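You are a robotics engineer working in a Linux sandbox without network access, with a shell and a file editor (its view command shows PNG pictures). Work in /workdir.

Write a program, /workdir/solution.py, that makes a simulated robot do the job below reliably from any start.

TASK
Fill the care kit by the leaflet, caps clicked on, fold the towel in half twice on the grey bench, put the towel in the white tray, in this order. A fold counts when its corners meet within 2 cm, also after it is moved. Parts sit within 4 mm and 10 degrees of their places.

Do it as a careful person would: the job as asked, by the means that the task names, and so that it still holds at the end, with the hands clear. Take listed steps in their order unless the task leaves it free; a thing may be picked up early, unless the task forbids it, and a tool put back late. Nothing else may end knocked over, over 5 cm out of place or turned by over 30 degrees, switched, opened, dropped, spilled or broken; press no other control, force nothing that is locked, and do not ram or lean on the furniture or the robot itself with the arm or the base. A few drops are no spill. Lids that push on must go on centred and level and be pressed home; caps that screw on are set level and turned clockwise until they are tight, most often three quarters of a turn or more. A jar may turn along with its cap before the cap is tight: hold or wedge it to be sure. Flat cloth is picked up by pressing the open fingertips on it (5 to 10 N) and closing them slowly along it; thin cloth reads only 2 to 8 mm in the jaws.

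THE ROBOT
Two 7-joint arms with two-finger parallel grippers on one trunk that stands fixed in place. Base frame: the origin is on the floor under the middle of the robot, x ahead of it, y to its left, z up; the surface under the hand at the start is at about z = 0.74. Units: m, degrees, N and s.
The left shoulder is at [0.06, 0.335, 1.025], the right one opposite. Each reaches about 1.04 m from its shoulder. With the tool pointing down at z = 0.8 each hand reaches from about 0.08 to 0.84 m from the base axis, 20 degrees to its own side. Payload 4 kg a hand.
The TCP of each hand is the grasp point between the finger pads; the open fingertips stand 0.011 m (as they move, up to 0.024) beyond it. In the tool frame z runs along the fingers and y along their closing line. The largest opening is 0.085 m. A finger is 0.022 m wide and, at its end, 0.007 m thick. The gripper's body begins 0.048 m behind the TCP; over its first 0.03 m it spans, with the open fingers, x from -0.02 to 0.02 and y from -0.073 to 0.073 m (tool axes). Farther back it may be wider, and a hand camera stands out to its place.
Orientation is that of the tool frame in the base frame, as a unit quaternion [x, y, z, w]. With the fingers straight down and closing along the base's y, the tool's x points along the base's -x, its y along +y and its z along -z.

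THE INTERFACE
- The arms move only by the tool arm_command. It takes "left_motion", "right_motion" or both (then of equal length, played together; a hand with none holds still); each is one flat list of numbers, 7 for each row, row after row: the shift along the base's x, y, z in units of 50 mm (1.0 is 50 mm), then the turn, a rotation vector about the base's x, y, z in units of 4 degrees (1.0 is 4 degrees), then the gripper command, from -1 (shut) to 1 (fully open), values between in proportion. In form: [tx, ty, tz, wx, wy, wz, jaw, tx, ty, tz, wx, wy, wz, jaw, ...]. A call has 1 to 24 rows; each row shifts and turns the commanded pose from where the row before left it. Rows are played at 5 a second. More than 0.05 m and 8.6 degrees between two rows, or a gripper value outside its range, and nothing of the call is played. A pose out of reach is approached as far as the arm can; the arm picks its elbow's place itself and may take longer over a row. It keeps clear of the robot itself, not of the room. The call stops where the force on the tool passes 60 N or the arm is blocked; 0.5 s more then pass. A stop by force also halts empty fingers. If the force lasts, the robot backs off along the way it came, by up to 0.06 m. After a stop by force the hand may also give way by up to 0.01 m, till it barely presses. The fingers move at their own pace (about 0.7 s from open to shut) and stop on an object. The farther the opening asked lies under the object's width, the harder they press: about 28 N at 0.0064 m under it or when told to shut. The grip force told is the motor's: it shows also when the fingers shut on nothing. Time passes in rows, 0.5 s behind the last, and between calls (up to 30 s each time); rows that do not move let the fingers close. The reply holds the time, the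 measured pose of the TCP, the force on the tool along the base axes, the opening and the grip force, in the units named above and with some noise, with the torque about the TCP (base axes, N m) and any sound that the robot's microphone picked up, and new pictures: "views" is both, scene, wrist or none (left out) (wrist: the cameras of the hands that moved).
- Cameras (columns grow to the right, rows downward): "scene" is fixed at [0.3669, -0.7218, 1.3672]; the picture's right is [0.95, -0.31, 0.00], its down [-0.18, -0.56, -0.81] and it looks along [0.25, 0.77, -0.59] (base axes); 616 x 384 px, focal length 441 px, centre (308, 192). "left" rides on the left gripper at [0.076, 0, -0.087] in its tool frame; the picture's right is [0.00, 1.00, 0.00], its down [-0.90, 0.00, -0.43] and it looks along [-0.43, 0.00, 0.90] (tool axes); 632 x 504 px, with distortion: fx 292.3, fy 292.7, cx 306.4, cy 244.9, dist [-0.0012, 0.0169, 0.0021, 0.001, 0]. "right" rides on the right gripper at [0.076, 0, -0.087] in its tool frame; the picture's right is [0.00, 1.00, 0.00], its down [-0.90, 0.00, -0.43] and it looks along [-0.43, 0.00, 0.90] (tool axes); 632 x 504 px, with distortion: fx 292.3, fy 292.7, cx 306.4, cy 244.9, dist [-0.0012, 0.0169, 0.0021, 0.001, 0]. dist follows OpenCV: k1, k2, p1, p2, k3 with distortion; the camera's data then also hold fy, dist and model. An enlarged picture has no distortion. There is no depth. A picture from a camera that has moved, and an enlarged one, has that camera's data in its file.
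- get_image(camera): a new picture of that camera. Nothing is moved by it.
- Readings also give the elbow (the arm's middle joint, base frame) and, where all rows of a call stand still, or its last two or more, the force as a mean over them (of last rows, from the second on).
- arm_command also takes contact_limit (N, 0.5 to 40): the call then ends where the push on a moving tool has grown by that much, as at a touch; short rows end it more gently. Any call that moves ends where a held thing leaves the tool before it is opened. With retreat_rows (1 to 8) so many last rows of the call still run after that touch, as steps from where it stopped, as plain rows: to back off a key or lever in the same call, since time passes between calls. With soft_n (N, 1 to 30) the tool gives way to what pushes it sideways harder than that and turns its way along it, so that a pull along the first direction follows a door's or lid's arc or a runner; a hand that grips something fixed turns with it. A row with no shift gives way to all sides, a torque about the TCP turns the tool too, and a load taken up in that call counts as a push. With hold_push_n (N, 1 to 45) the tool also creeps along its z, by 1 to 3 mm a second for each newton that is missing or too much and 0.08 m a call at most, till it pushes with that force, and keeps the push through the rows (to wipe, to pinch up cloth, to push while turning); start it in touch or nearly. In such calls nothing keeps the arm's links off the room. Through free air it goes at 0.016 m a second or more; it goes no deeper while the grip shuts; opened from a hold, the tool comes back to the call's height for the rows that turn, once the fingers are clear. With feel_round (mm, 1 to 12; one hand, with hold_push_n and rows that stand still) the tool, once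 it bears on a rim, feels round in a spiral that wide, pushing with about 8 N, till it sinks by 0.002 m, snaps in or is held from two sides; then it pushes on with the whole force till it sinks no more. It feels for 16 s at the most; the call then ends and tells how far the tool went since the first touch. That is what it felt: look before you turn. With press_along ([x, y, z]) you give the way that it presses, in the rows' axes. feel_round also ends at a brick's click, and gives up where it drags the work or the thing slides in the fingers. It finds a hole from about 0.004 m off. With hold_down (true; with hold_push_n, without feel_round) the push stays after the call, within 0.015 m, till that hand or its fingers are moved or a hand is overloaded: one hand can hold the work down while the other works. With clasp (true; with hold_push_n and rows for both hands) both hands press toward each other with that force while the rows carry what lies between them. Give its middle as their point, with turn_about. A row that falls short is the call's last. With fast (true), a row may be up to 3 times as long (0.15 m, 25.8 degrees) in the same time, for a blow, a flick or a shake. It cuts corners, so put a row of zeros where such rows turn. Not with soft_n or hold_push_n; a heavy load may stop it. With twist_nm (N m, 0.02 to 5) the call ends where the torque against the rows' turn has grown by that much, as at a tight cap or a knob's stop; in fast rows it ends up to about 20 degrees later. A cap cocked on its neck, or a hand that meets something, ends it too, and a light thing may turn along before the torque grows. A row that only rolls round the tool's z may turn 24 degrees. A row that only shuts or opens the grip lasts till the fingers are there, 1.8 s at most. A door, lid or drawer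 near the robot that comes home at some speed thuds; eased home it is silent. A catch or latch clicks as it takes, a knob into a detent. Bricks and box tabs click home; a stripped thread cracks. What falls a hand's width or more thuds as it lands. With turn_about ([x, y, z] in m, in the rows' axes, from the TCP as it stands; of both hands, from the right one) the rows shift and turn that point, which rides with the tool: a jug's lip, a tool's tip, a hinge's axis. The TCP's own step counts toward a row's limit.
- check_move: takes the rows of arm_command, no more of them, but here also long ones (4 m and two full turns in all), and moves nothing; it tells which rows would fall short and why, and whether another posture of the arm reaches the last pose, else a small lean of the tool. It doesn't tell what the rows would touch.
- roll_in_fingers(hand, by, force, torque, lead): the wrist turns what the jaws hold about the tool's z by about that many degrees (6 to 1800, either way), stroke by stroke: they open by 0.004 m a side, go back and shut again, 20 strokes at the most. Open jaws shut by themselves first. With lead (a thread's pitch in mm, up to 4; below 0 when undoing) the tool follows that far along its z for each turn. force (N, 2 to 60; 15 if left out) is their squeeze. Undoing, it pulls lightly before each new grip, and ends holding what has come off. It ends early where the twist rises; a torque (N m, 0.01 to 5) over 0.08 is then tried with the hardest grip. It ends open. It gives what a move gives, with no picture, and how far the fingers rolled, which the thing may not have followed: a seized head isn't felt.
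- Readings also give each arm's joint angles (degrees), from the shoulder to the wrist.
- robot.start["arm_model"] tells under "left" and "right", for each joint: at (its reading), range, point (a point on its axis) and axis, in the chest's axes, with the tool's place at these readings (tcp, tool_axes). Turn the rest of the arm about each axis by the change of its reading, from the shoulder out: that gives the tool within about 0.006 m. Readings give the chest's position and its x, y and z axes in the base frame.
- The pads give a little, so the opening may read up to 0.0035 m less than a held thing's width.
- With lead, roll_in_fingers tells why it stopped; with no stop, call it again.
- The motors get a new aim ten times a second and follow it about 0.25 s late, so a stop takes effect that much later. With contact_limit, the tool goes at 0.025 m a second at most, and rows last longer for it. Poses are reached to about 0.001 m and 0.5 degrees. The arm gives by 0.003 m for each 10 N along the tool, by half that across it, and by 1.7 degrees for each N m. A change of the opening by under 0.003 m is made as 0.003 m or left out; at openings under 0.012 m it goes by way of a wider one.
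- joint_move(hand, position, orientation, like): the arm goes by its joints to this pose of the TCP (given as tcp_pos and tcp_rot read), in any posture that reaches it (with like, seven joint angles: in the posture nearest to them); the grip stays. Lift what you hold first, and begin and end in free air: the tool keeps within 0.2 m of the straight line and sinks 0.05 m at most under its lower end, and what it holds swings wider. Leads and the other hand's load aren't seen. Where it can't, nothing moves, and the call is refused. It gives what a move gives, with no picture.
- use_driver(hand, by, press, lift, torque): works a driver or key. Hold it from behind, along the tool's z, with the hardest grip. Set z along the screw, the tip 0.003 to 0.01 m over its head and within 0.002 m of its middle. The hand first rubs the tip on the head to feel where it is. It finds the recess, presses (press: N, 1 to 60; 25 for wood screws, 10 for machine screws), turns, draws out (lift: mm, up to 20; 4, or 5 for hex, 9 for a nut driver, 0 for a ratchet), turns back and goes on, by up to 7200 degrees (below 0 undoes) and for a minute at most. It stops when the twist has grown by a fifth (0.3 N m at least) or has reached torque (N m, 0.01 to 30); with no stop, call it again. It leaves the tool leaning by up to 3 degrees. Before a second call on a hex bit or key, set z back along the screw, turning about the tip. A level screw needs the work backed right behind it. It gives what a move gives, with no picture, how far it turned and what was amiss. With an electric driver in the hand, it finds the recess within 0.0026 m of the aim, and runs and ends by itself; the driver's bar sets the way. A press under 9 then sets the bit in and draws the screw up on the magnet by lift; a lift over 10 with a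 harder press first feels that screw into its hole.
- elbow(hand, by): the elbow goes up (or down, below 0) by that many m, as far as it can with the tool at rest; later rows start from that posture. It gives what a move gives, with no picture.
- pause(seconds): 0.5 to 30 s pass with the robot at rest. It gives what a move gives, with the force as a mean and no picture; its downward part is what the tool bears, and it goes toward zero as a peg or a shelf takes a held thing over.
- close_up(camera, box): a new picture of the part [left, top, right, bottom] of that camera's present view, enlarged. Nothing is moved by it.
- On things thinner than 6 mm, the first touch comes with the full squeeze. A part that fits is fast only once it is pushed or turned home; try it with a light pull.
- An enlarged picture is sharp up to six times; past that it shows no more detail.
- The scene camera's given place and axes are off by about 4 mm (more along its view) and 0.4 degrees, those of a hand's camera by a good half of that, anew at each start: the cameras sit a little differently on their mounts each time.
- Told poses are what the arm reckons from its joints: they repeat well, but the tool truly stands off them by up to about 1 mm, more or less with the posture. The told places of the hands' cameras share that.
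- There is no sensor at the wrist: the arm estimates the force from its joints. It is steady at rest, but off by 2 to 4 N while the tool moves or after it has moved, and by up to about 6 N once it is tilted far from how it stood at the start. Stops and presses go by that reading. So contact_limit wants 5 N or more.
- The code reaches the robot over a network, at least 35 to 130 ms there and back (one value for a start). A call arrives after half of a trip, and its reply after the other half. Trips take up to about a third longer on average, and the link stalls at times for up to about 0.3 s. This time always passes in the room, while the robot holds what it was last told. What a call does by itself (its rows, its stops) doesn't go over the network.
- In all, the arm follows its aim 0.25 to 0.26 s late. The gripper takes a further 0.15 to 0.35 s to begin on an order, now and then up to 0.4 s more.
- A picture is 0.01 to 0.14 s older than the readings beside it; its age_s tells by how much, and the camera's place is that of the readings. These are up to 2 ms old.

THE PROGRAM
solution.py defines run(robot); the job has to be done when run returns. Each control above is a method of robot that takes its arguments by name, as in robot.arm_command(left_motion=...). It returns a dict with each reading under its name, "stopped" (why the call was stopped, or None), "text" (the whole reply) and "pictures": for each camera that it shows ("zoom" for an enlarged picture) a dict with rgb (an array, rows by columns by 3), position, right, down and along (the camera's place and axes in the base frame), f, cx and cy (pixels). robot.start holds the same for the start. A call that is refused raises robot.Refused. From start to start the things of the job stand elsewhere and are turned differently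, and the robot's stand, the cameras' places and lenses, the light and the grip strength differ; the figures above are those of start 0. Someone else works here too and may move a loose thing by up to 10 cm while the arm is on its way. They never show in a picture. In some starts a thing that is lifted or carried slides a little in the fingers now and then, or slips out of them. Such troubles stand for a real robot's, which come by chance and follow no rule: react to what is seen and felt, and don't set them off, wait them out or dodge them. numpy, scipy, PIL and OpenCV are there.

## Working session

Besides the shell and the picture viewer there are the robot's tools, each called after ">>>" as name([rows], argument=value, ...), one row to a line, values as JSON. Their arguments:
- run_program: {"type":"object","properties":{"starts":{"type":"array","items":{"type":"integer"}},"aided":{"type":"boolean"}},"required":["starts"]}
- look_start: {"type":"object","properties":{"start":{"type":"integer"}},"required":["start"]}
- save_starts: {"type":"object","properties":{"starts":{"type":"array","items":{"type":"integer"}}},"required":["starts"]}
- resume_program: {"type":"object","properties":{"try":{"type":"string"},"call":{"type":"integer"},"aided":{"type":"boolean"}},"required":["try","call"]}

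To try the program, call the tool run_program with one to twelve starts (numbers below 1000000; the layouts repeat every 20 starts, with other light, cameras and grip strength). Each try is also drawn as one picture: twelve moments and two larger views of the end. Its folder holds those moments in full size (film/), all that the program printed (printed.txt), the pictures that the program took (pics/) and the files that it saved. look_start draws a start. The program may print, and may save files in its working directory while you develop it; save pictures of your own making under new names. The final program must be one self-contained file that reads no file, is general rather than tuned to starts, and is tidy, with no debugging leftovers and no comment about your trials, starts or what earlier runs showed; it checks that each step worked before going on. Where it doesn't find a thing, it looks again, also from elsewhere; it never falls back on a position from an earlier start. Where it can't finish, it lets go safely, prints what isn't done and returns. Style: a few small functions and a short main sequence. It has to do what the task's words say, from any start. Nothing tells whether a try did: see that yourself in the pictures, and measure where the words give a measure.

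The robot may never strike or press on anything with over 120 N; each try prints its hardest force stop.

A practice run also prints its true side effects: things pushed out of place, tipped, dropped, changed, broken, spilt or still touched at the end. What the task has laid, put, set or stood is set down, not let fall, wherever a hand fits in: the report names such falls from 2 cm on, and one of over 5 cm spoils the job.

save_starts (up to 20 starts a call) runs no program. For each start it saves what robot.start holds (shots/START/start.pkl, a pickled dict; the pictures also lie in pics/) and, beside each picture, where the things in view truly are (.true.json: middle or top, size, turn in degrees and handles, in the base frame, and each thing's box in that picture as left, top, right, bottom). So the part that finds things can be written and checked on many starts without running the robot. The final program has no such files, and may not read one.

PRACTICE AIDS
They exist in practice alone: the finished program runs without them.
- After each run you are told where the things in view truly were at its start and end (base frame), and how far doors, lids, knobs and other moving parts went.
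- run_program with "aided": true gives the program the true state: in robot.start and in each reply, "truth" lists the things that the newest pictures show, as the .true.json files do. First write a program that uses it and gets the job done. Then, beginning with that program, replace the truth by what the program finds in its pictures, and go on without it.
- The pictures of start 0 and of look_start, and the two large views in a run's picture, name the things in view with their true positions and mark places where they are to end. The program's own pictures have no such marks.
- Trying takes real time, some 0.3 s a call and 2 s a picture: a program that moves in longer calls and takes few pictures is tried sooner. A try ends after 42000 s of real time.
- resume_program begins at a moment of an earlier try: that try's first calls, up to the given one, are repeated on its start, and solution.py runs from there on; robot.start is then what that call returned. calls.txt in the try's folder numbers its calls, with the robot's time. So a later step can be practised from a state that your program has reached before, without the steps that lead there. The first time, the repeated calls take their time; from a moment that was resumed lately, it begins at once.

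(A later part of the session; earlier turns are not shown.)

```bash
cd /workdir && ls && wc -l src/*.py && cp -r src old_src13 && cat src/a_base.py
```

```text
__pycache__
build.sh
cal011.pkl
dev.py
exp_face.py
exp_flap.py
exp_fold.py
exp_fold2.py
exp_grip.py
exp_kit1.py
exp_kit2.py
exp_lay.py
exp_pat.py
exp_reach.py
exp_reach2.py
exp_reach3.py
exp_reach4.py
exp_rel.py
exp_rel2.py
exp_towel1.py
exp_towel10.py
exp_towel11.py
exp_towel12.py
exp_towel2.py
exp_towel3.py
exp_towel4.py
exp_towel5.py
exp_towel6.py
exp_towel7.py
exp_towel8.py
exp_towel9.py
f2.py
fake.py
j2.py
j3.py
jl.py
js.py
k10.py
k9.py
kd.py
kin.py
lib0.py
m1.py
m2.py
m3.py
m4.py
mont.py
old_a_base1.py
old_b_kit1.py
old_c_towel1.py
old_c_towel2.py
old_c_towel3.py
old_c_towel4.py
old_c_towel5.py
old_c_towel6.py
old_c_towel7.py
old_src10
old_src11
old_src12
old_src8
old_src9
pe.py
pics
pv.py
pv2.py
queue.txt
runs
shots
smoke_towel.py
sol.py
solution.py
src
start0
t1.py
t10.py
t11.py
t11b.py
t12.py
t13.py
t14.py
t15.py
t16.py
t17.py
t18.py
t19.py
t2.py
t20.py
t21.py
t22.py
t3.py
t4.py
t5.py
t6.py
t7.py
t8.py
t9.py
tl.py
tl2.py
trays.json
truth.py
v1.py
v2.py
v3.py
viz
vz.py
z1.py
z2.py
  383 src/a_base.py
  493 src/b_kit.py
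  275 src/c_towel.py
  513 src/d_fold.py
   31 src/e_main.py
 1695 total
"""Fill the care kit, fold the towel twice and lay it in the tray."""
import itertools

import cv2
import numpy as np
from scipy import ndimage
from scipy.optimize import least_squares
from scipy.spatial.transform import Rotation

HANDS = ("left", "right")
SIDE = {"left": 1.0, "right": -1.0}
SHOULDER = {"left": np.array([0.06, 0.335, 1.025]), "right": np.array([0.06, -0.335, 1.025])}
WRIST_TO_TCP = 0.31
ARM_FOLDED, ARM_REACH = 0.262, 0.715
UPPER_ARM, FOREARM = 0.42, 0.315
OPEN = 0.085
BENCH_Z = 0.74
CAMERA_IN_TOOL = np.array([0.076, 0.0, -0.087])
CAMERA_PITCH = 25.5
UP = np.array([0.0, 0.0, 1.0])
FINGERS_DOWN = Rotation.from_quat([0.0, 1.0, 0.0, 0.0])
FELL_SHORT = "the arm fell short"
STEPS = ("fill the kit", "fold the towel twice", "put the towel in the tray")


class Failed(Exception):
    """A step of the job cannot be finished."""


# ---------------------------------------------------------------- geometry

def unit(v):
    return np.asarray(v, float) / max(np.linalg.norm(v), 1e-9)


def heading(degrees):
    return np.array([np.cos(np.radians(degrees)), np.sin(np.radians(degrees))])


def bearing(v):
    return float(np.degrees(np.arctan2(v[1], v[0])))


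def wrap(degrees):
    return (degrees + 180.0) % 360.0 - 180.0


def across(v):
    return np.array([-v[1], v[0]])


def from_frame(frame, xy):
    """Base-frame places of points that are given in a frame (x, y, yaw)."""
    xy = np.asarray(xy, float)
    return frame[:2] + xy[..., :1] * heading(frame[2]) + xy[..., 1:2] * heading(frame[2] + 90)


def to_frame(frame, xy):
    return (np.asarray(xy)[..., :2] - frame[:2]) @ np.array([heading(frame[2]), heading(frame[2] + 90)]).T


def at_height(xy, z):
    xy = np.asarray(xy, float)[..., :2]
    return np.concatenate([xy, np.broadcast_to(z, xy.shape[:-1])[..., None]], axis=-1)


# ---------------------------------------------------------------- motion
# A pose is [x, y, z, yaw, lean x, lean y, opening]. The yaw is not wrapped, so that it also
# says which way round the wrist turns; at 180 the camera is on the far side of the hand.
# The lean is the horizontal direction, in degrees, that the fingers point to.

def pose(position, yaw, lean=(0.0, 0.0), opening=OPEN):
    return np.array([*position, yaw, *lean, opening], float)


def changed(p, shift=(0.0, 0.0, 0.0), z=None, opening=None):
    p = p.copy()
    p[:3] += shift
    p[2] = p[2] if z is None else z
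    p[6] = p[6] if opening is None else opening
    return p


def rotation(p):
    lean = Rotation.from_rotvec([p[5], -p[4], 0.0], degrees=True)
    return lean * Rotation.from_euler("z", p[3], degrees=True) * FINGERS_DOWN


def finger_length(opening):
    """How far the fingertips stand beyond the TCP; the linkage pushes them out as it shuts."""
    return np.sqrt(0.0575 ** 2 - (opening / 2 - 0.0055) ** 2) - 0.033


def easy_yaw(hand, xy):
    """The yaw at which the last joint is in the middle of its range."""
    return 180.0 + bearing(np.asarray(xy)[:2] - SHOULDER[hand][:2])


def stretch(hand, p, shifts=0.0):
    """Distance from the shoulder to the wrist, also with the pose shifted."""
    return np.linalg.norm(p[:3] + shifts - WRIST_TO_TCP * rotation(p).apply(UP) - SHOULDER[hand], axis=-1)


def at_ease(hand, p):
    """Whether the arm reaches a pose without standing its upper arm on end."""
    return ARM_FOLDED + 0.01 < stretch(hand, p) < ARM_REACH and stretch(hand, p, -UPPER_ARM * UP) > FOREARM + 0.03


def within_reach(hand, p, outward=None):
    """The pose, with the fingers leant away from the shoulder or toward it as far as the arm needs."""
    p = p.copy()
    outward = unit(p[:2] - SHOULDER[hand][:2]) if outward is None else outward
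    for _ in range(45):
        p[4:6] += outward * (int(stretch(hand, p) > ARM_REACH) - int(stretch(hand, p) < ARM_FOLDED))
    return p


def rows(start, path):
    """The rows of arm_command that lead from a pose through the poses of a path."""
    numbers = []
    for last, p in zip([start, *path], path):
        turn = (rotation(p) * rotation(last).inv()).as_rotvec(degrees=True)
        numbers += [*(p[:3] - last[:3]) / 0.05, *turn / 4, np.clip(2 * p[6] / OPEN - 1, -1, 1)]
    return [float(v) for v in numbers]


class Arms:
    """Keeps the commanded pose of both hands and turns poses into rows."""

    def __init__(self, robot):
        self.robot = robot
        self.reply = robot.start
        self.pose = {}
        self.mount = {hand: np.zeros(6) for hand in HANDS}
        for hand in HANDS:
            yaw = easy_yaw(hand, self.position(hand)) - SIDE[hand] * self.reply[hand + "_joint angles"][6]
            self.pose[hand] = pose(self.position(hand), yaw, opening=min(self.width(hand), OPEN))
            self.sync(hand)

    def position(self, hand):
        return np.array(self.reply[hand + "_tcp_pos"])

    def force(self, hand):
        return np.array(self.reply[hand + "_force"])

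    def width(self, hand):
        return self.reply[hand + "_gripper_width"]

    def sync(self, hand):
        """Take the measured pose as the commanded one."""
        old = self.pose[hand]
        turn = Rotation.from_quat(self.reply[hand + "_tcp_rot"])
        along = turn.apply(UP)
        lean = unit(along[:2]) * np.degrees(np.arccos(min(-along[2], 1.0)))
        rest = rotation(pose(UP, 0.0, lean)).inv() * turn
        yaw = -bearing(rest.apply([1.0, 0.0, 0.0]))
        self.pose[hand] = pose(self.position(hand), old[3] + wrap(yaw - old[3]), lean, old[6])

    def send(self, paths, options):
        """One call with a pose a row for each hand in paths. Returns why it did not get to their end, if so."""
        self.reply = self.robot.arm_command(**{h + "_motion": rows(self.pose[h], path) for h, path in paths.items()}, **options)
        self.pose.update({h: path[-1].copy() for h, path in paths.items()})
        why = self.reply["stopped"] or (FELL_SHORT if any(map(self.astray, paths)) else None)
        for hand in paths if why else ():
            self.sync(hand)
        return why

    def play(self, paths, **options):
        """Play paths of any length; an arm that falls short gets a second try."""
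        for first in range(0, len(next(iter(paths.values()))), 24):
            part = {h: path[first:first + 24] for h, path in paths.items()}
            why = self.send(part, options)
            if why == FELL_SHORT:
                print("   short", {h: ((self.pose[h] - path[-1])[:6] * [1000, 1000, 1000, 1, 1, 1]).round().tolist() for h, path in part.items()})
                again = self.lines([{h: path[-1] for h, path in part.items()}], 0.03, 2)
                why = self.send({h: path[:24] for h, path in again.items()}, options)
            if why:
                return why
        return None

    def astray(self, hand):
        """Whether the hand is off its commanded pose without pressing on something."""
        turn = Rotation.from_quat(self.reply[hand + "_tcp_rot"]) * rotation(self.pose[hand]).inv()
        off = np.linalg.norm(self.position(hand) - self.pose[hand][:3]) > 0.008 or turn.magnitude() > np.radians(6)
        return off and np.linalg.norm(self.force(hand)) < 9

    def lines(self, goals, step, rest):
        """Paths that go straight through the goals, each a dict of poses by hand, then stand for rest rows."""
        paths = {hand: [self.pose[hand]] for hand in goals[0]}
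        for goal in goals:
            spans = [np.abs(goal[hand] - path[-1]) for hand, path in paths.items()]
            count = max(max(np.linalg.norm(s[:3]) / step, (s[3] + np.linalg.norm(s[4:6])) / 8.4) for s in spans)
            for hand, path in paths.items():
                path += list(np.linspace(path[-1], goal[hand], max(int(np.ceil(count - 1e-6)), 1) + 1)[1:])
        return {hand: path[1:] + path[-1:] * rest for hand, path in paths.items()}

    def move(self, *goals, step=0.04, rest=0, **options):
        return self.play(self.lines(goals, step, rest), **options)

    def go(self, hand, *poses, **options):
        return self.move(*[{hand: p} for p in poses], **options)

    def reaches(self, *goals):
        """Whether the hands could go straight through the goals, eight at the most."""
        motions = {}
        for hand in goals[0]:
            nodes = [self.pose[hand]] + [goal[hand] for goal in goals]
            motions[hand + "_motion"] = rows(nodes[0], [p for a, b in zip(nodes, nodes[1:]) for p in np.linspace(a, b, 4)[1:]])
        try:
            self.checked = self.robot.check_move(**motions)["text"]
            return "short" not in self.checked
        except self.robot.Refused:
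            return False

    def twisted(self, hand):
        """Whether the arm has wound itself round its shoulder or has turned its wrist over."""
        joints, p = self.reply[hand + "_joint angles"], self.pose[hand]
        toward = -SIDE[hand] * bearing(p[:3] - WRIST_TO_TCP * rotation(p).apply(UP) - SHOULDER[hand])
        return joints[1] < 0 or abs(joints[0] - toward) > 75 or joints[5] < 0

    def untwist(self, hand, p=None):
        """If the arm is twisted, go by its joints to a pose, or to the present one, in the usual posture."""
        if not self.twisted(hand):
            return
        p = self.pose[hand] if p is None else p
        wrist = p[:3] - WRIST_TO_TCP * rotation(p).apply(UP)
        like = [-SIDE[hand] * bearing(wrist - SHOULDER[hand]) - 15, 25, -25, 100, 10, 60, SIDE[hand] * (easy_yaw(hand, wrist) - p[3])]
        print("untwist", hand, self.reply[hand + "_joint angles"])
        try:
            self.reply = self.robot.joint_move(hand=hand, position=p[:3].tolist(), orientation=rotation(p).as_quat().tolist(),
                                               like=[float(np.clip(j, -170, 170)) for j in like])
        except self.robot.Refused as why:
            print("   now refused", why)
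            return
        print("   now", self.reply[hand + "_joint angles"], self.reply["t"])
        self.pose[hand] = changed(p, opening=self.pose[hand][6])
        self.sync(hand)

    def seen(self, hand):
        """The hand's picture from the end of the last move."""
        picture = self.reply.get("pictures", {}).get(hand) or self.robot.get_image(camera=hand)["pictures"][hand]
        return remounted(picture, self.mount[hand])

    def close_up(self, hand, picture, point, half):
        """An enlarged picture of what lies within half of a point in the hand's present picture."""
        size = np.clip(half * picture["f"] / np.linalg.norm(point - picture["position"]), 40, 200) * np.array([1.25, 1.0])
        middle = np.clip(project(picture, point), size, picture["rgb"].shape[1::-1] - size)
        reply = self.robot.close_up(camera=hand, box=[int(v) for v in (*middle - size, *middle + size)])
        return remounted(reply["pictures"]["zoom"], self.mount[hand])


# ---------------------------------------------------------------- pictures

def project(picture, points):
    """Pixels of points in the base frame."""
    d = np.asarray(points, float) - picture["position"]
    depth = np.maximum(d @ picture["along"], 1e-3)
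    x, y = d @ picture["right"] / depth, d @ picture["down"] / depth
    if "dist" in picture:
        k1, k2, p1, p2, k3 = picture["dist"]
        r2 = np.minimum(x * x + y * y, 4.0)
        gain = 1 + r2 * (k1 + r2 * (k2 + r2 * k3))
        x, y = (x * gain + 2 * p1 * x * y + p2 * (r2 + 2 * x * x),
                y * gain + p1 * (r2 + 2 * y * y) + 2 * p2 * x * y)
    return np.stack([picture["cx"] + picture["f"] * x, picture["cy"] + picture.get("fy", picture["f"]) * y], axis=-1)


def triangulate(pictures, pixels, guess):
    """The point that is seen at a pixel of each picture, and by how much the lines of sight miss it."""
    def misses(point):
        return np.concatenate([(project(p, point) - pixel) / p["f"] * np.linalg.norm(guess - p["position"]) for p, pixel in zip(pictures, pixels)])

    fit = least_squares(misses, guess, method="lm")
    return fit.x, np.abs(fit.fun).max()


def sample(image, pixels, outside=0.0):
    """Values of an image at pixels (rows by columns by 2) that count from the picture's corner."""
    pixels = (pixels - 0.5).astype(np.float32)
    return cv2.remap(image, pixels[..., 0], pixels[..., 1], cv2.INTER_LINEAR,
                     borderMode=cv2.BORDER_CONSTANT, borderValue=[outside] * 4)


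class Plan:
    """A square grid on a level plane; the first index runs along x, the second along y."""

    def __init__(self, centre, half, cell, z):
        self.cell, self.z = cell, z
        self.size = 2 * int(round(half / cell)) + 1
        self.origin = np.asarray(centre, float)[:2] - cell * (self.size // 2)
        self.points = at_height(self.place(np.moveaxis(np.indices((self.size, self.size)), 0, -1)), z)

    def place(self, index):
        return self.origin + self.cell * np.asarray(index)

    def index(self, xy):
        return (np.asarray(xy)[..., :2] - self.origin) / self.cell

    def draw(self, picture, image, outside=0.0):
        return sample(image, project(picture, self.points), outside)


def remounted(picture, mount):
    """The picture with its camera shifted and turned in its own axes."""
    axes = np.array([picture["right"], picture["down"], picture["along"]])
    right, down, along = Rotation.from_rotvec(mount[3:]).as_matrix().T @ axes
    return dict(picture, position=picture["position"] + mount[:3] @ axes, right=right, down=down, along=along)


def in_view(picture, pixels):
    """Which pixels lie in the picture and clear of the fingers."""
    rows, columns = picture["rgb"].shape[:2]
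    fingers = (pixels[..., 1] > picture["cy"] + 25) & ("dist" in picture)
    return (pixels > 2).all(axis=-1) & (pixels < [columns - 2, rows - 2]).all(axis=-1) & ~fingers


def steps_seen(picture, frame, model, reach):
    """Where the steps from dark to light of a model (rows of x, y, z and the way to the light side) are seen:
    model points, pixels and normals in m a pixel. Also how many of the model's points were in view."""
    model = np.array(model)
    points = at_height(from_frame(frame, model), model[:, 2])
    outward = at_height(from_frame(frame * [0, 0, 1], model[:, 3:]), 0.0)
    offsets = np.linspace(-reach, reach, 41)
    lines = project(picture, points[:, None] + offsets[:, None] * outward[:, None])
    rise = np.gradient(sample(cv2.GaussianBlur(picture["rgb"].mean(axis=2), (0, 0), 0.7), lines), offsets, axis=1)
    peak = rise.argmax(axis=1)
    weight = np.maximum(rise - 0.5 * rise.max(axis=1, keepdims=True), 0) * (np.abs(offsets - offsets[peak, None]) < 0.0015)
    found = points + outward * (weight @ offsets / (weight.sum(axis=1) + 1e-9))[:, None]
    pixels = project(picture, found)
    tangent = project(picture, found + 0.001 * np.cross(outward, UP)) - pixels
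    scale = np.linalg.norm(found - picture["position"], axis=1) / picture["f"] / (np.linalg.norm(tangent, axis=1) + 1e-9)
    visible = in_view(picture, lines).all(axis=1)
    seen = visible & (peak > 1) & (peak < 39) & (rise.max(axis=1) > 12 * np.percentile(picture["rgb"][::8, ::8], 80))
    return model[seen, :3], pixels[seen], (tangent[:, ::-1] * [-1, 1] * scale[:, None])[seen], visible.sum()


def fit_edges(model_of, pictures, frame, mount, reach):
    """The frame of a thing with straight edges, the camera's mounting error (refined only from
    several pictures), and the share of the edges in view that agree with them."""
    steps = np.diag([0.001, 0.001, 0.4, 0.001, 0.001, 0.001, 0.003, 0.003, 0.003])[:9 if len(pictures) > 1 else 3]
    state = np.r_[frame, mount]
    for width in (reach, max(reach / 2, 0.003), 0.003, 0.002):
        edges = [steps_seen(remounted(p, state[3:]), state[:3], model_of(state[:3], p["position"]), width) for p in pictures]

        def gaps(trial):
            return 1000 * np.concatenate([
                ((project(remounted(picture, trial[3:]), at_height(from_frame(trial, model), model[:, 2])) - pixels) * normals).sum(axis=1)
                for picture, (model, pixels, normals, _) in zip(pictures, edges)])

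        def misfit(change):
            trial, soft = state + change @ steps, 200 * width
            return np.r_[soft * np.arctan(gaps(trial) / soft), 0.2 * change[:3], 500 * trial[3:6], 400 * trial[6:]]

        state = state + least_squares(misfit, np.zeros(len(steps)), max_nfev=15).x @ steps
    return state[:3], state[3:], np.sum(np.abs(gaps(state)) < 1.5) / (sum(edge[3] for edge in edges) + 15)


def bench_colour(picture):
    """The colour of the commonest plain, nearly grey surface in a picture."""
    rgb = cv2.GaussianBlur(picture["rgb"].astype(np.float32), (0, 0), 2)[::4, ::4].reshape(-1, 3) + 4
    tint = np.log(rgb[:, [0, 2]] / rgb[:, [1]])
    grey = (np.abs(tint).max(axis=1) < 0.28) & (rgb[:, 1] > 0.5 * np.percentile(rgb[:, 1], 90))
    if grey.sum() < 50:
        return np.full(3, 160.0)
    votes, *edges = np.histogram2d(*tint[grey].T, bins=56, range=[[-0.28, 0.28]] * 2)
    peak = np.unravel_index(ndimage.gaussian_filter(votes, 1.0).argmax(), votes.shape)
    mode = np.array([edge[k] + 0.005 for edge, k in zip(edges, peak)])
    return np.median(rgb[grey & (np.abs(tint - mode).max(axis=1) < 0.04)], axis=0)


def balanced(picture, white=None, blur=0.8):
    """The picture's colours relative to the bench's."""
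    rgb = cv2.GaussianBlur(picture["rgb"].astype(np.float32), (0, 0), blur) + 4
    return (rgb / (bench_colour(picture) if white is None else white)).astype(np.float32)


def view_pose(hand, target, distance, yaw, lean=0.0, off_axis=0.0, opening=OPEN):
    """A pose whose camera has the target off_axis degrees above the middle of its picture.
    The fingers lean toward the camera's side by lean degrees."""
    p = pose(UP, yaw, -lean * heading(yaw), opening)
    angle = np.radians(CAMERA_PITCH - off_axis)
    p[:3] = target - rotation(p).apply(CAMERA_IN_TOOL + distance * np.array([-np.sin(angle), 0.0, np.cos(angle)]))
    return p
```

```bash
cd /workdir && cat src/c_towel.py
```

```text
# ---------------------------------------------------------------- the towel

TOWEL_SIDE = 0.297
PLY = 0.0012
PRESS = 9.0
BITE = 0.044
OVERHANG = 0.027
TILT, FLAT = 45.0, 72.0
AHEAD, DEPTH = 0.028, 0.022
LIP = 0.003
MIDDLE, PLOUGH = 0.07, 0.07
CLEAR_OF_EDGE = ((0.05, 0.09, 40), (0.065, 0.03, FLAT), (0.055, -0.033, FLAT))
STRADDLE = 0.028
DIAGONAL = TOWEL_SIDE / np.sqrt(2)
THICKNESS = {1: (0.0008, 0.00215), 2: (0.0021, 0.006)}
X, Y = np.eye(2)


class Spoilt(Exception):
    """The towel is not held or does not lie as it should."""


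def bench_edges(corner, camera):
    """The bench's front and left edges, from the corner where they meet; from outside, its side would confuse."""
    x, y = to_frame(corner, camera)
    run = np.linspace(0.01, 0.4, 60)
    return [(0, -s, BENCH_Z, 1, 0) for s in run[:60 if x > 0 else 1]] + [(s, 0, BENCH_Z, 0, -1) for s in run[:60 if y < 0 else 1]]


def find_bench(picture):
    """The bench's front left corner as a frame, or None."""
    plan = Plan((0.4, 0.3), 0.45, 0.004, BENCH_Z)
    pale = np.clip((plan.draw(picture, balanced(picture)[..., 2].copy()) - 0.55) / 0.25, 0, 1)
    clear = ndimage.minimum_filter(in_view(picture, project(picture, plan.points)), 7)
    front, left = [clear * sign * ndimage.gaussian_filter(pale, 1.0, order=order) for sign, order in ((1, (1, 0)), (-1, (0, 1)))]
    strength = np.minimum(ndimage.uniform_filter1d(front, 31, axis=1, origin=15), ndimage.uniform_filter1d(left, 31, axis=0, origin=-15))
    return np.r_[plan.place(np.unravel_index(strength.argmax(), strength.shape)), 0.0] if strength.max() > 0.1 else None


def warmth(picture, white=None):
    rgb = balanced(picture, white)
    return np.log(rgb[..., 0] / rgb[..., 2])


def towel_mask(picture, white=None):
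    """The orange patches of a picture with their paler sheen, but without the wooden floor."""
    warm = warmth(picture, white)
    core = cv2.erode((warm > 0.85).astype(np.uint8), np.ones((3, 3))) > 0
    mask = core.copy()
    for level in (0.7, 0.55, 0.42, 0.3):
        labels, count = ndimage.label(warm > level)
        sizes = np.bincount(labels.ravel())
        share = np.bincount(labels[mask], minlength=count + 1) / np.maximum(sizes, 1)
        share[0] = 0.0
        mask |= share[labels] > (0.2 if level > 0.6 else 0.65)
    return mask.astype(np.float32)


def lowest_point(picture, white, place, reach):
    """The pixel of the towel's lowest point in a picture, within reach of a place."""
    scale = picture["f"] / np.linalg.norm(place - picture["position"])
    labels = ndimage.label(towel_mask(picture, white), np.ones((3, 3)))[0]
    pixels = np.argwhere((labels > 0) & (np.bincount(labels.ravel())[labels] > 300))[:, ::-1] + 0.5
    pixels = pixels[np.linalg.norm(pixels - project(picture, place), axis=1) < reach * scale]
    if not len(pixels):
        raise Spoilt("no corner hangs from the left hand")
    return pixels[pixels[:, 1] > pixels[:, 1].max() - 0.001 * scale].mean(axis=0) + [0.0, 0.001 * scale]


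def outline(plan, mask):
    """The outline of the largest patch, counter-clockwise, one point a millimetre, and its area."""
    contours, _ = cv2.findContours((mask > 0.5).astype(np.uint8), cv2.RETR_EXTERNAL, cv2.CHAIN_APPROX_NONE)
    if not contours:
        return None, 0.0
    points = plan.place(max(contours, key=cv2.contourArea)[:, 0, ::-1])
    area = 0.5 * np.sum(points[:, 0] * np.roll(points[:, 1], -1) - points[:, 1] * np.roll(points[:, 0], -1))
    points = ndimage.gaussian_filter1d(points[::1 if area > 0 else -1], 1.5, axis=0, mode="wrap")
    points = np.vstack([points, points[:1]])
    run = np.r_[0, np.cumsum(np.linalg.norm(np.diff(points, axis=0), axis=1))]
    even = np.arange(0, max(run[-1], 0.002), 0.001)
    return np.stack([np.interp(even, run, points[:, k]) for k in (0, 1)], axis=1), abs(area)


def line_through(points):
    """A point and the direction of the best line, and the points' scatter about it."""
    middle = points.mean(axis=0)
    direction = np.linalg.svd(points - middle, full_matrices=False)[2][0]
    direction *= np.sign(direction @ (points[-1] - points[0])) or 1.0
    return middle, direction, np.std((points - middle) @ across(direction))


def crossing(p, u, q, v):
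    return p + u * ((q - p) @ across(v)) / (u @ across(v))


class Tip:
    """A convex bend of the outline, with how much it looks like a corner of the towel."""

    def __init__(self, points, index):
        self.index = index
        before = line_through(stretch_of(points, index - 45, 40))
        after = line_through(stretch_of(points, index + 6, 40))
        self.angle = 180.0 - wrap(bearing(after[1]) - bearing(before[1]))
        self.inward = unit(across(before[1]) + across(after[1]))
        self.place = points[index]
        self.quality = 0.0
        if 50 < self.angle < 135:
            apex = crossing(*before[:2], *after[:2])
            gap = np.linalg.norm(apex - points[index])
            self.quality = np.exp(-0.5 * (((self.angle - 90) / 14) ** 2 + (max(gap - 0.003, 0) / 0.004) ** 2
                                          + (max(before[2], after[2]) / 0.0015) ** 2))
            if gap < 0.006:
                self.place = apex


def tips(points):
    if points is None or len(points) < 100:
        return []
    ahead, behind = np.roll(points, -16, axis=0) - points, points - np.roll(points, 16, axis=0)
    turn = np.degrees(np.arctan2(behind[:, 0] * ahead[:, 1] - behind[:, 1] * ahead[:, 0], (ahead * behind).sum(axis=1)))
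    peaks = (turn == ndimage.maximum_filter1d(turn, 31, mode="wrap")) & (turn > 28)
    return [Tip(points, int(i)) for i in np.flatnonzero(peaks)]


def tip_near(points, place, inward, reach):
    """The outermost tip of an outline near a place, or None."""
    found = [t for t in tips(points) if t.inward @ inward > 0.7 and np.linalg.norm(t.place - place) < reach]
    print("   corner", [((t.place * 1000).round().tolist(), round(t.angle), round(float(t.quality), 2)) for t in found])
    return min(found, key=lambda t: t.place @ inward, default=None)


def stretch_of(points, first, count):
    """So many points of the outline from the first on, backward if the count is negative."""
    return points.take(range(first, first + count, np.sign(count)), axis=0, mode="wrap")


def bulge(points):
    """How far a stretch of the outline strays from its chord."""
    return np.abs((points - points[0]) @ across(unit(points[-1] - points[0]))).max()


def near_corners(points, found):
    """The near left and near right corners, if a whole edge runs between them and the right side edge is straight; else None."""
    for right in found:
        if 68 < right.angle < 100 and right.quality > 0.3 and abs(bearing(right.inward) - 45) < 30 \
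                and bulge(stretch_of(points, right.index, 110)) < 0.008:
            for left in found:
                run, span = (right.index - left.index) % len(points), np.linalg.norm(left.place - right.place)
                if 0.272 < span < 0.31 and run < 325 and 60 < left.angle < 115 and bulge(stretch_of(points, left.index, run)) < 0.03:
                    return [Corner(h, t.place, wrap(bearing(t.inward) + SIDE[h] * 45)) for h, t in zip(HANDS, (left, right))]
    return None


def outermost(points, corner, reach):
    """The point of the outline that lies farthest out at a corner, within reach of it, and how much of the corner is missing there."""
    axes = np.array([corner.point(1, 0), corner.point(0, 1)]) - corner.place
    near = [] if points is None else points[np.linalg.norm(points - corner.place, axis=1) < reach]
    if not len(near):
        raise Spoilt("a corner is not where it should be")
    place = near[(near @ axes.sum(axis=0)).argmin()]
    local = (points - place) @ axes.T
    edges = [local[(np.abs(local[:, k] - 0.055) < 0.025) & (local[:, 1 - k] < 0.02), 1 - k] for k in (0, 1)]
    return place, -0.707 * sum(np.median(edge) for edge in edges if len(edge))


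def grips(points, found, combed):
    """Pairs of tips to lift the towel by, each with its worth; from the first to the second the towel is on the left.
    A whole edge is best. A corner and a point of one of its edges bring a whole edge out; once the towel is combed,
    its nearest tip is a corner. A heap is taken by its longest, sharpest lobes."""
    middle, area = points.mean(axis=0), cv2.contourArea(points.astype(np.float32))
    for a in found:
        for b in found:
            run, span = (b.index - a.index) % len(points), np.linalg.norm(b.place - a.place)
            if 0.25 < span < 0.325 and run < 350 and bulge(stretch_of(points, a.index, run)) < 0.025 and area > 0.05 \
                    and max(abs(a.angle - 90), abs(b.angle - 90)) < 28 and max(a.quality, b.quality) > 0.3:
                yield 3 + a.quality + b.quality - abs(span - TOWEL_SIDE) / 0.04, a, b
            elif 0.08 < span and run < len(points) / 2:
                lobes = sum(min(np.linalg.norm(t.place - middle), 0.13) - max(t.angle, 45) / 1000 for t in (a, b))
                yield 10 * lobes - 5 * span - 0.6, a, b
        trailing = combed and a.angle < 115 and a.place[0] < points[:, 0].min() + 0.005
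        for way in (1, -1) * int(trailing or a.quality > 0.35):
            arm = next((n for n in range(60, 260, 5) if bulge(stretch_of(points, a.index, way * n)) > 0.004 + 3e-5 * n), 260)
            if arm > 125 or trailing:
                b = Tip(points, (a.index + way * np.clip(arm - 20, 115, 210)) % len(points))
                b.inward, b.quality = 0.707 * across(way * unit(b.place - a.place)), 0.0
                yield (1 + 0.5 * max(a.quality, trailing) + arm / 400 + 0.15 * (b.place[1] > a.place[1]), *(a, b)[::way])


def ranked(points, found, combed):
    """The grips with their worth, the best first. The near edge, which was combed last, is the likeliest to be clean."""
    options = []
    for worth, a, b in grips(points, found, combed):
        for grip in (Grip(a, b, 1.0), Grip(b, a, -1.0)):
            _, angle, _, inward = grip.line()
            options += [(worth + 0.3 * inward[0] * (worth > 1) - 0.02 * abs(angle - 90) / 90, grip)] * int(abs(angle - 90) < 115)
    return sorted(options, key=lambda option: -option[0])


def quad(points):
    """The outline's outermost points toward its four corners: near left, near right, far left, far right."""
    turn = cv2.minAreaRect((points * 1000).astype(np.float32))[2]
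    ahead = heading((turn + 45) % 90 - 45)
    return np.array([points[np.argmax(points @ (x * ahead + y * across(ahead)))] for x in (-1, 1) for y in (1, -1)])


def touch_pose(xy, up, yaw, lean, opening):
    """The pose with the lowest edge of the fingertips up above the bench at xy."""
    p = pose(at_height(xy, BENCH_Z + up), yaw, lean, opening)
    return changed(p, 0.009 * np.sin(np.radians(np.linalg.norm(lean))) * UP - finger_length(opening) * rotation(p).apply(UP))


def level_pose(hand, xy, up, yaw, opening=0.0, lean=(0.0, 0.0)):
    """The touch pose, leant further as the arm's reach needs; open fingertips stay level."""
    away = unit(xy - SHOULDER[hand][:2])
    p = within_reach(hand, touch_pose(xy, up, yaw, lean, opening), heading(yaw) * np.sign(heading(yaw) @ away) if opening else away)
    return touch_pose(xy, up, yaw, p[4:6], opening)


def pad_pose(corner, layers):
    """The left hand with its open fingertips one behind the other just inside a near left corner of so many layers."""
    p = touch_pose(corner.point(0.06, 0.047), layers * PLY, 270 + corner.angle, (0.0, 0.0), OPEN)
    return within_reach("left", p, heading(corner.angle))


def fingertip(p, side=0.0):
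    """The point between the fingertips or, with a side, the end of that pad."""
    return p[:3] + rotation(p).apply([0.0, side * p[6] / 2, finger_length(p[6])])


def opened(p, opening, side=0.0):
    """The pose with another opening in which that fingertip keeps its place."""
    new = changed(p, opening=opening)
    return changed(new, fingertip(p, side) - fingertip(new, side))


def face_pose(hand, xy, up, angle, opening=0.0, tilt=TILT, roll=0.0, back=0.0):
    """The hand at its own side of the towel, whose side edges run at angle, with the fingers leant inward
    by tilt and backward by back. The end of the lower pad is up above the bench at xy."""
    p = pose(UP, 180 + angle + SIDE[hand] * roll, tilt * heading(angle - SIDE[hand] * 90) - back * heading(angle), opening)
    return changed(p, at_height(xy, BENCH_Z + up) - fingertip(p, -SIDE[hand]))


def eased(hand, poses_of):
    """The poses that poses_of gives for the least backward lean at which the arm is at ease in them all."""
    options = map(poses_of, sorted(range(-20, 40), key=abs))
    return next((poses for poses in options if all(at_ease(hand, p) for p in poses)), poses_of(0))


def easy_face_pose(hand, xy, up, angle, tilt=TILT, roll=0.0, back=0.0):
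    return eased(hand, lambda more: [face_pose(hand, xy, up, angle, 0.0, tilt, roll, back + more)])[0]


class Corner:
    """A near corner of the towel on a hand's side."""

    def __init__(self, hand, place, angle):
        self.hand, self.place, self.angle = hand, place, angle

    def point(self, ahead, inward):
        return self.place + ahead * heading(self.angle) + inward * heading(self.angle - SIDE[self.hand] * 90)


class Grip:
    """A tip for each hand. The towel lies to the right of the line from the right hand to the left one, if the way is 1."""
    inset = {"left": 0.026, "right": 0.026}

    def __init__(self, left, right, way):
        self.ends, self.way = {"left": left, "right": right}, way

    def line(self):
        """Centre, angle and span of two pinches just inside the tips, and the direction into the towel."""
        left, right = [t.place + self.inset[h] * t.inward for h, t in self.ends.items()]
        return (left + right) / 2, 90 + wrap(bearing(left - right) - 90), np.linalg.norm(left - right), -self.way * across(unit(left - right))
```

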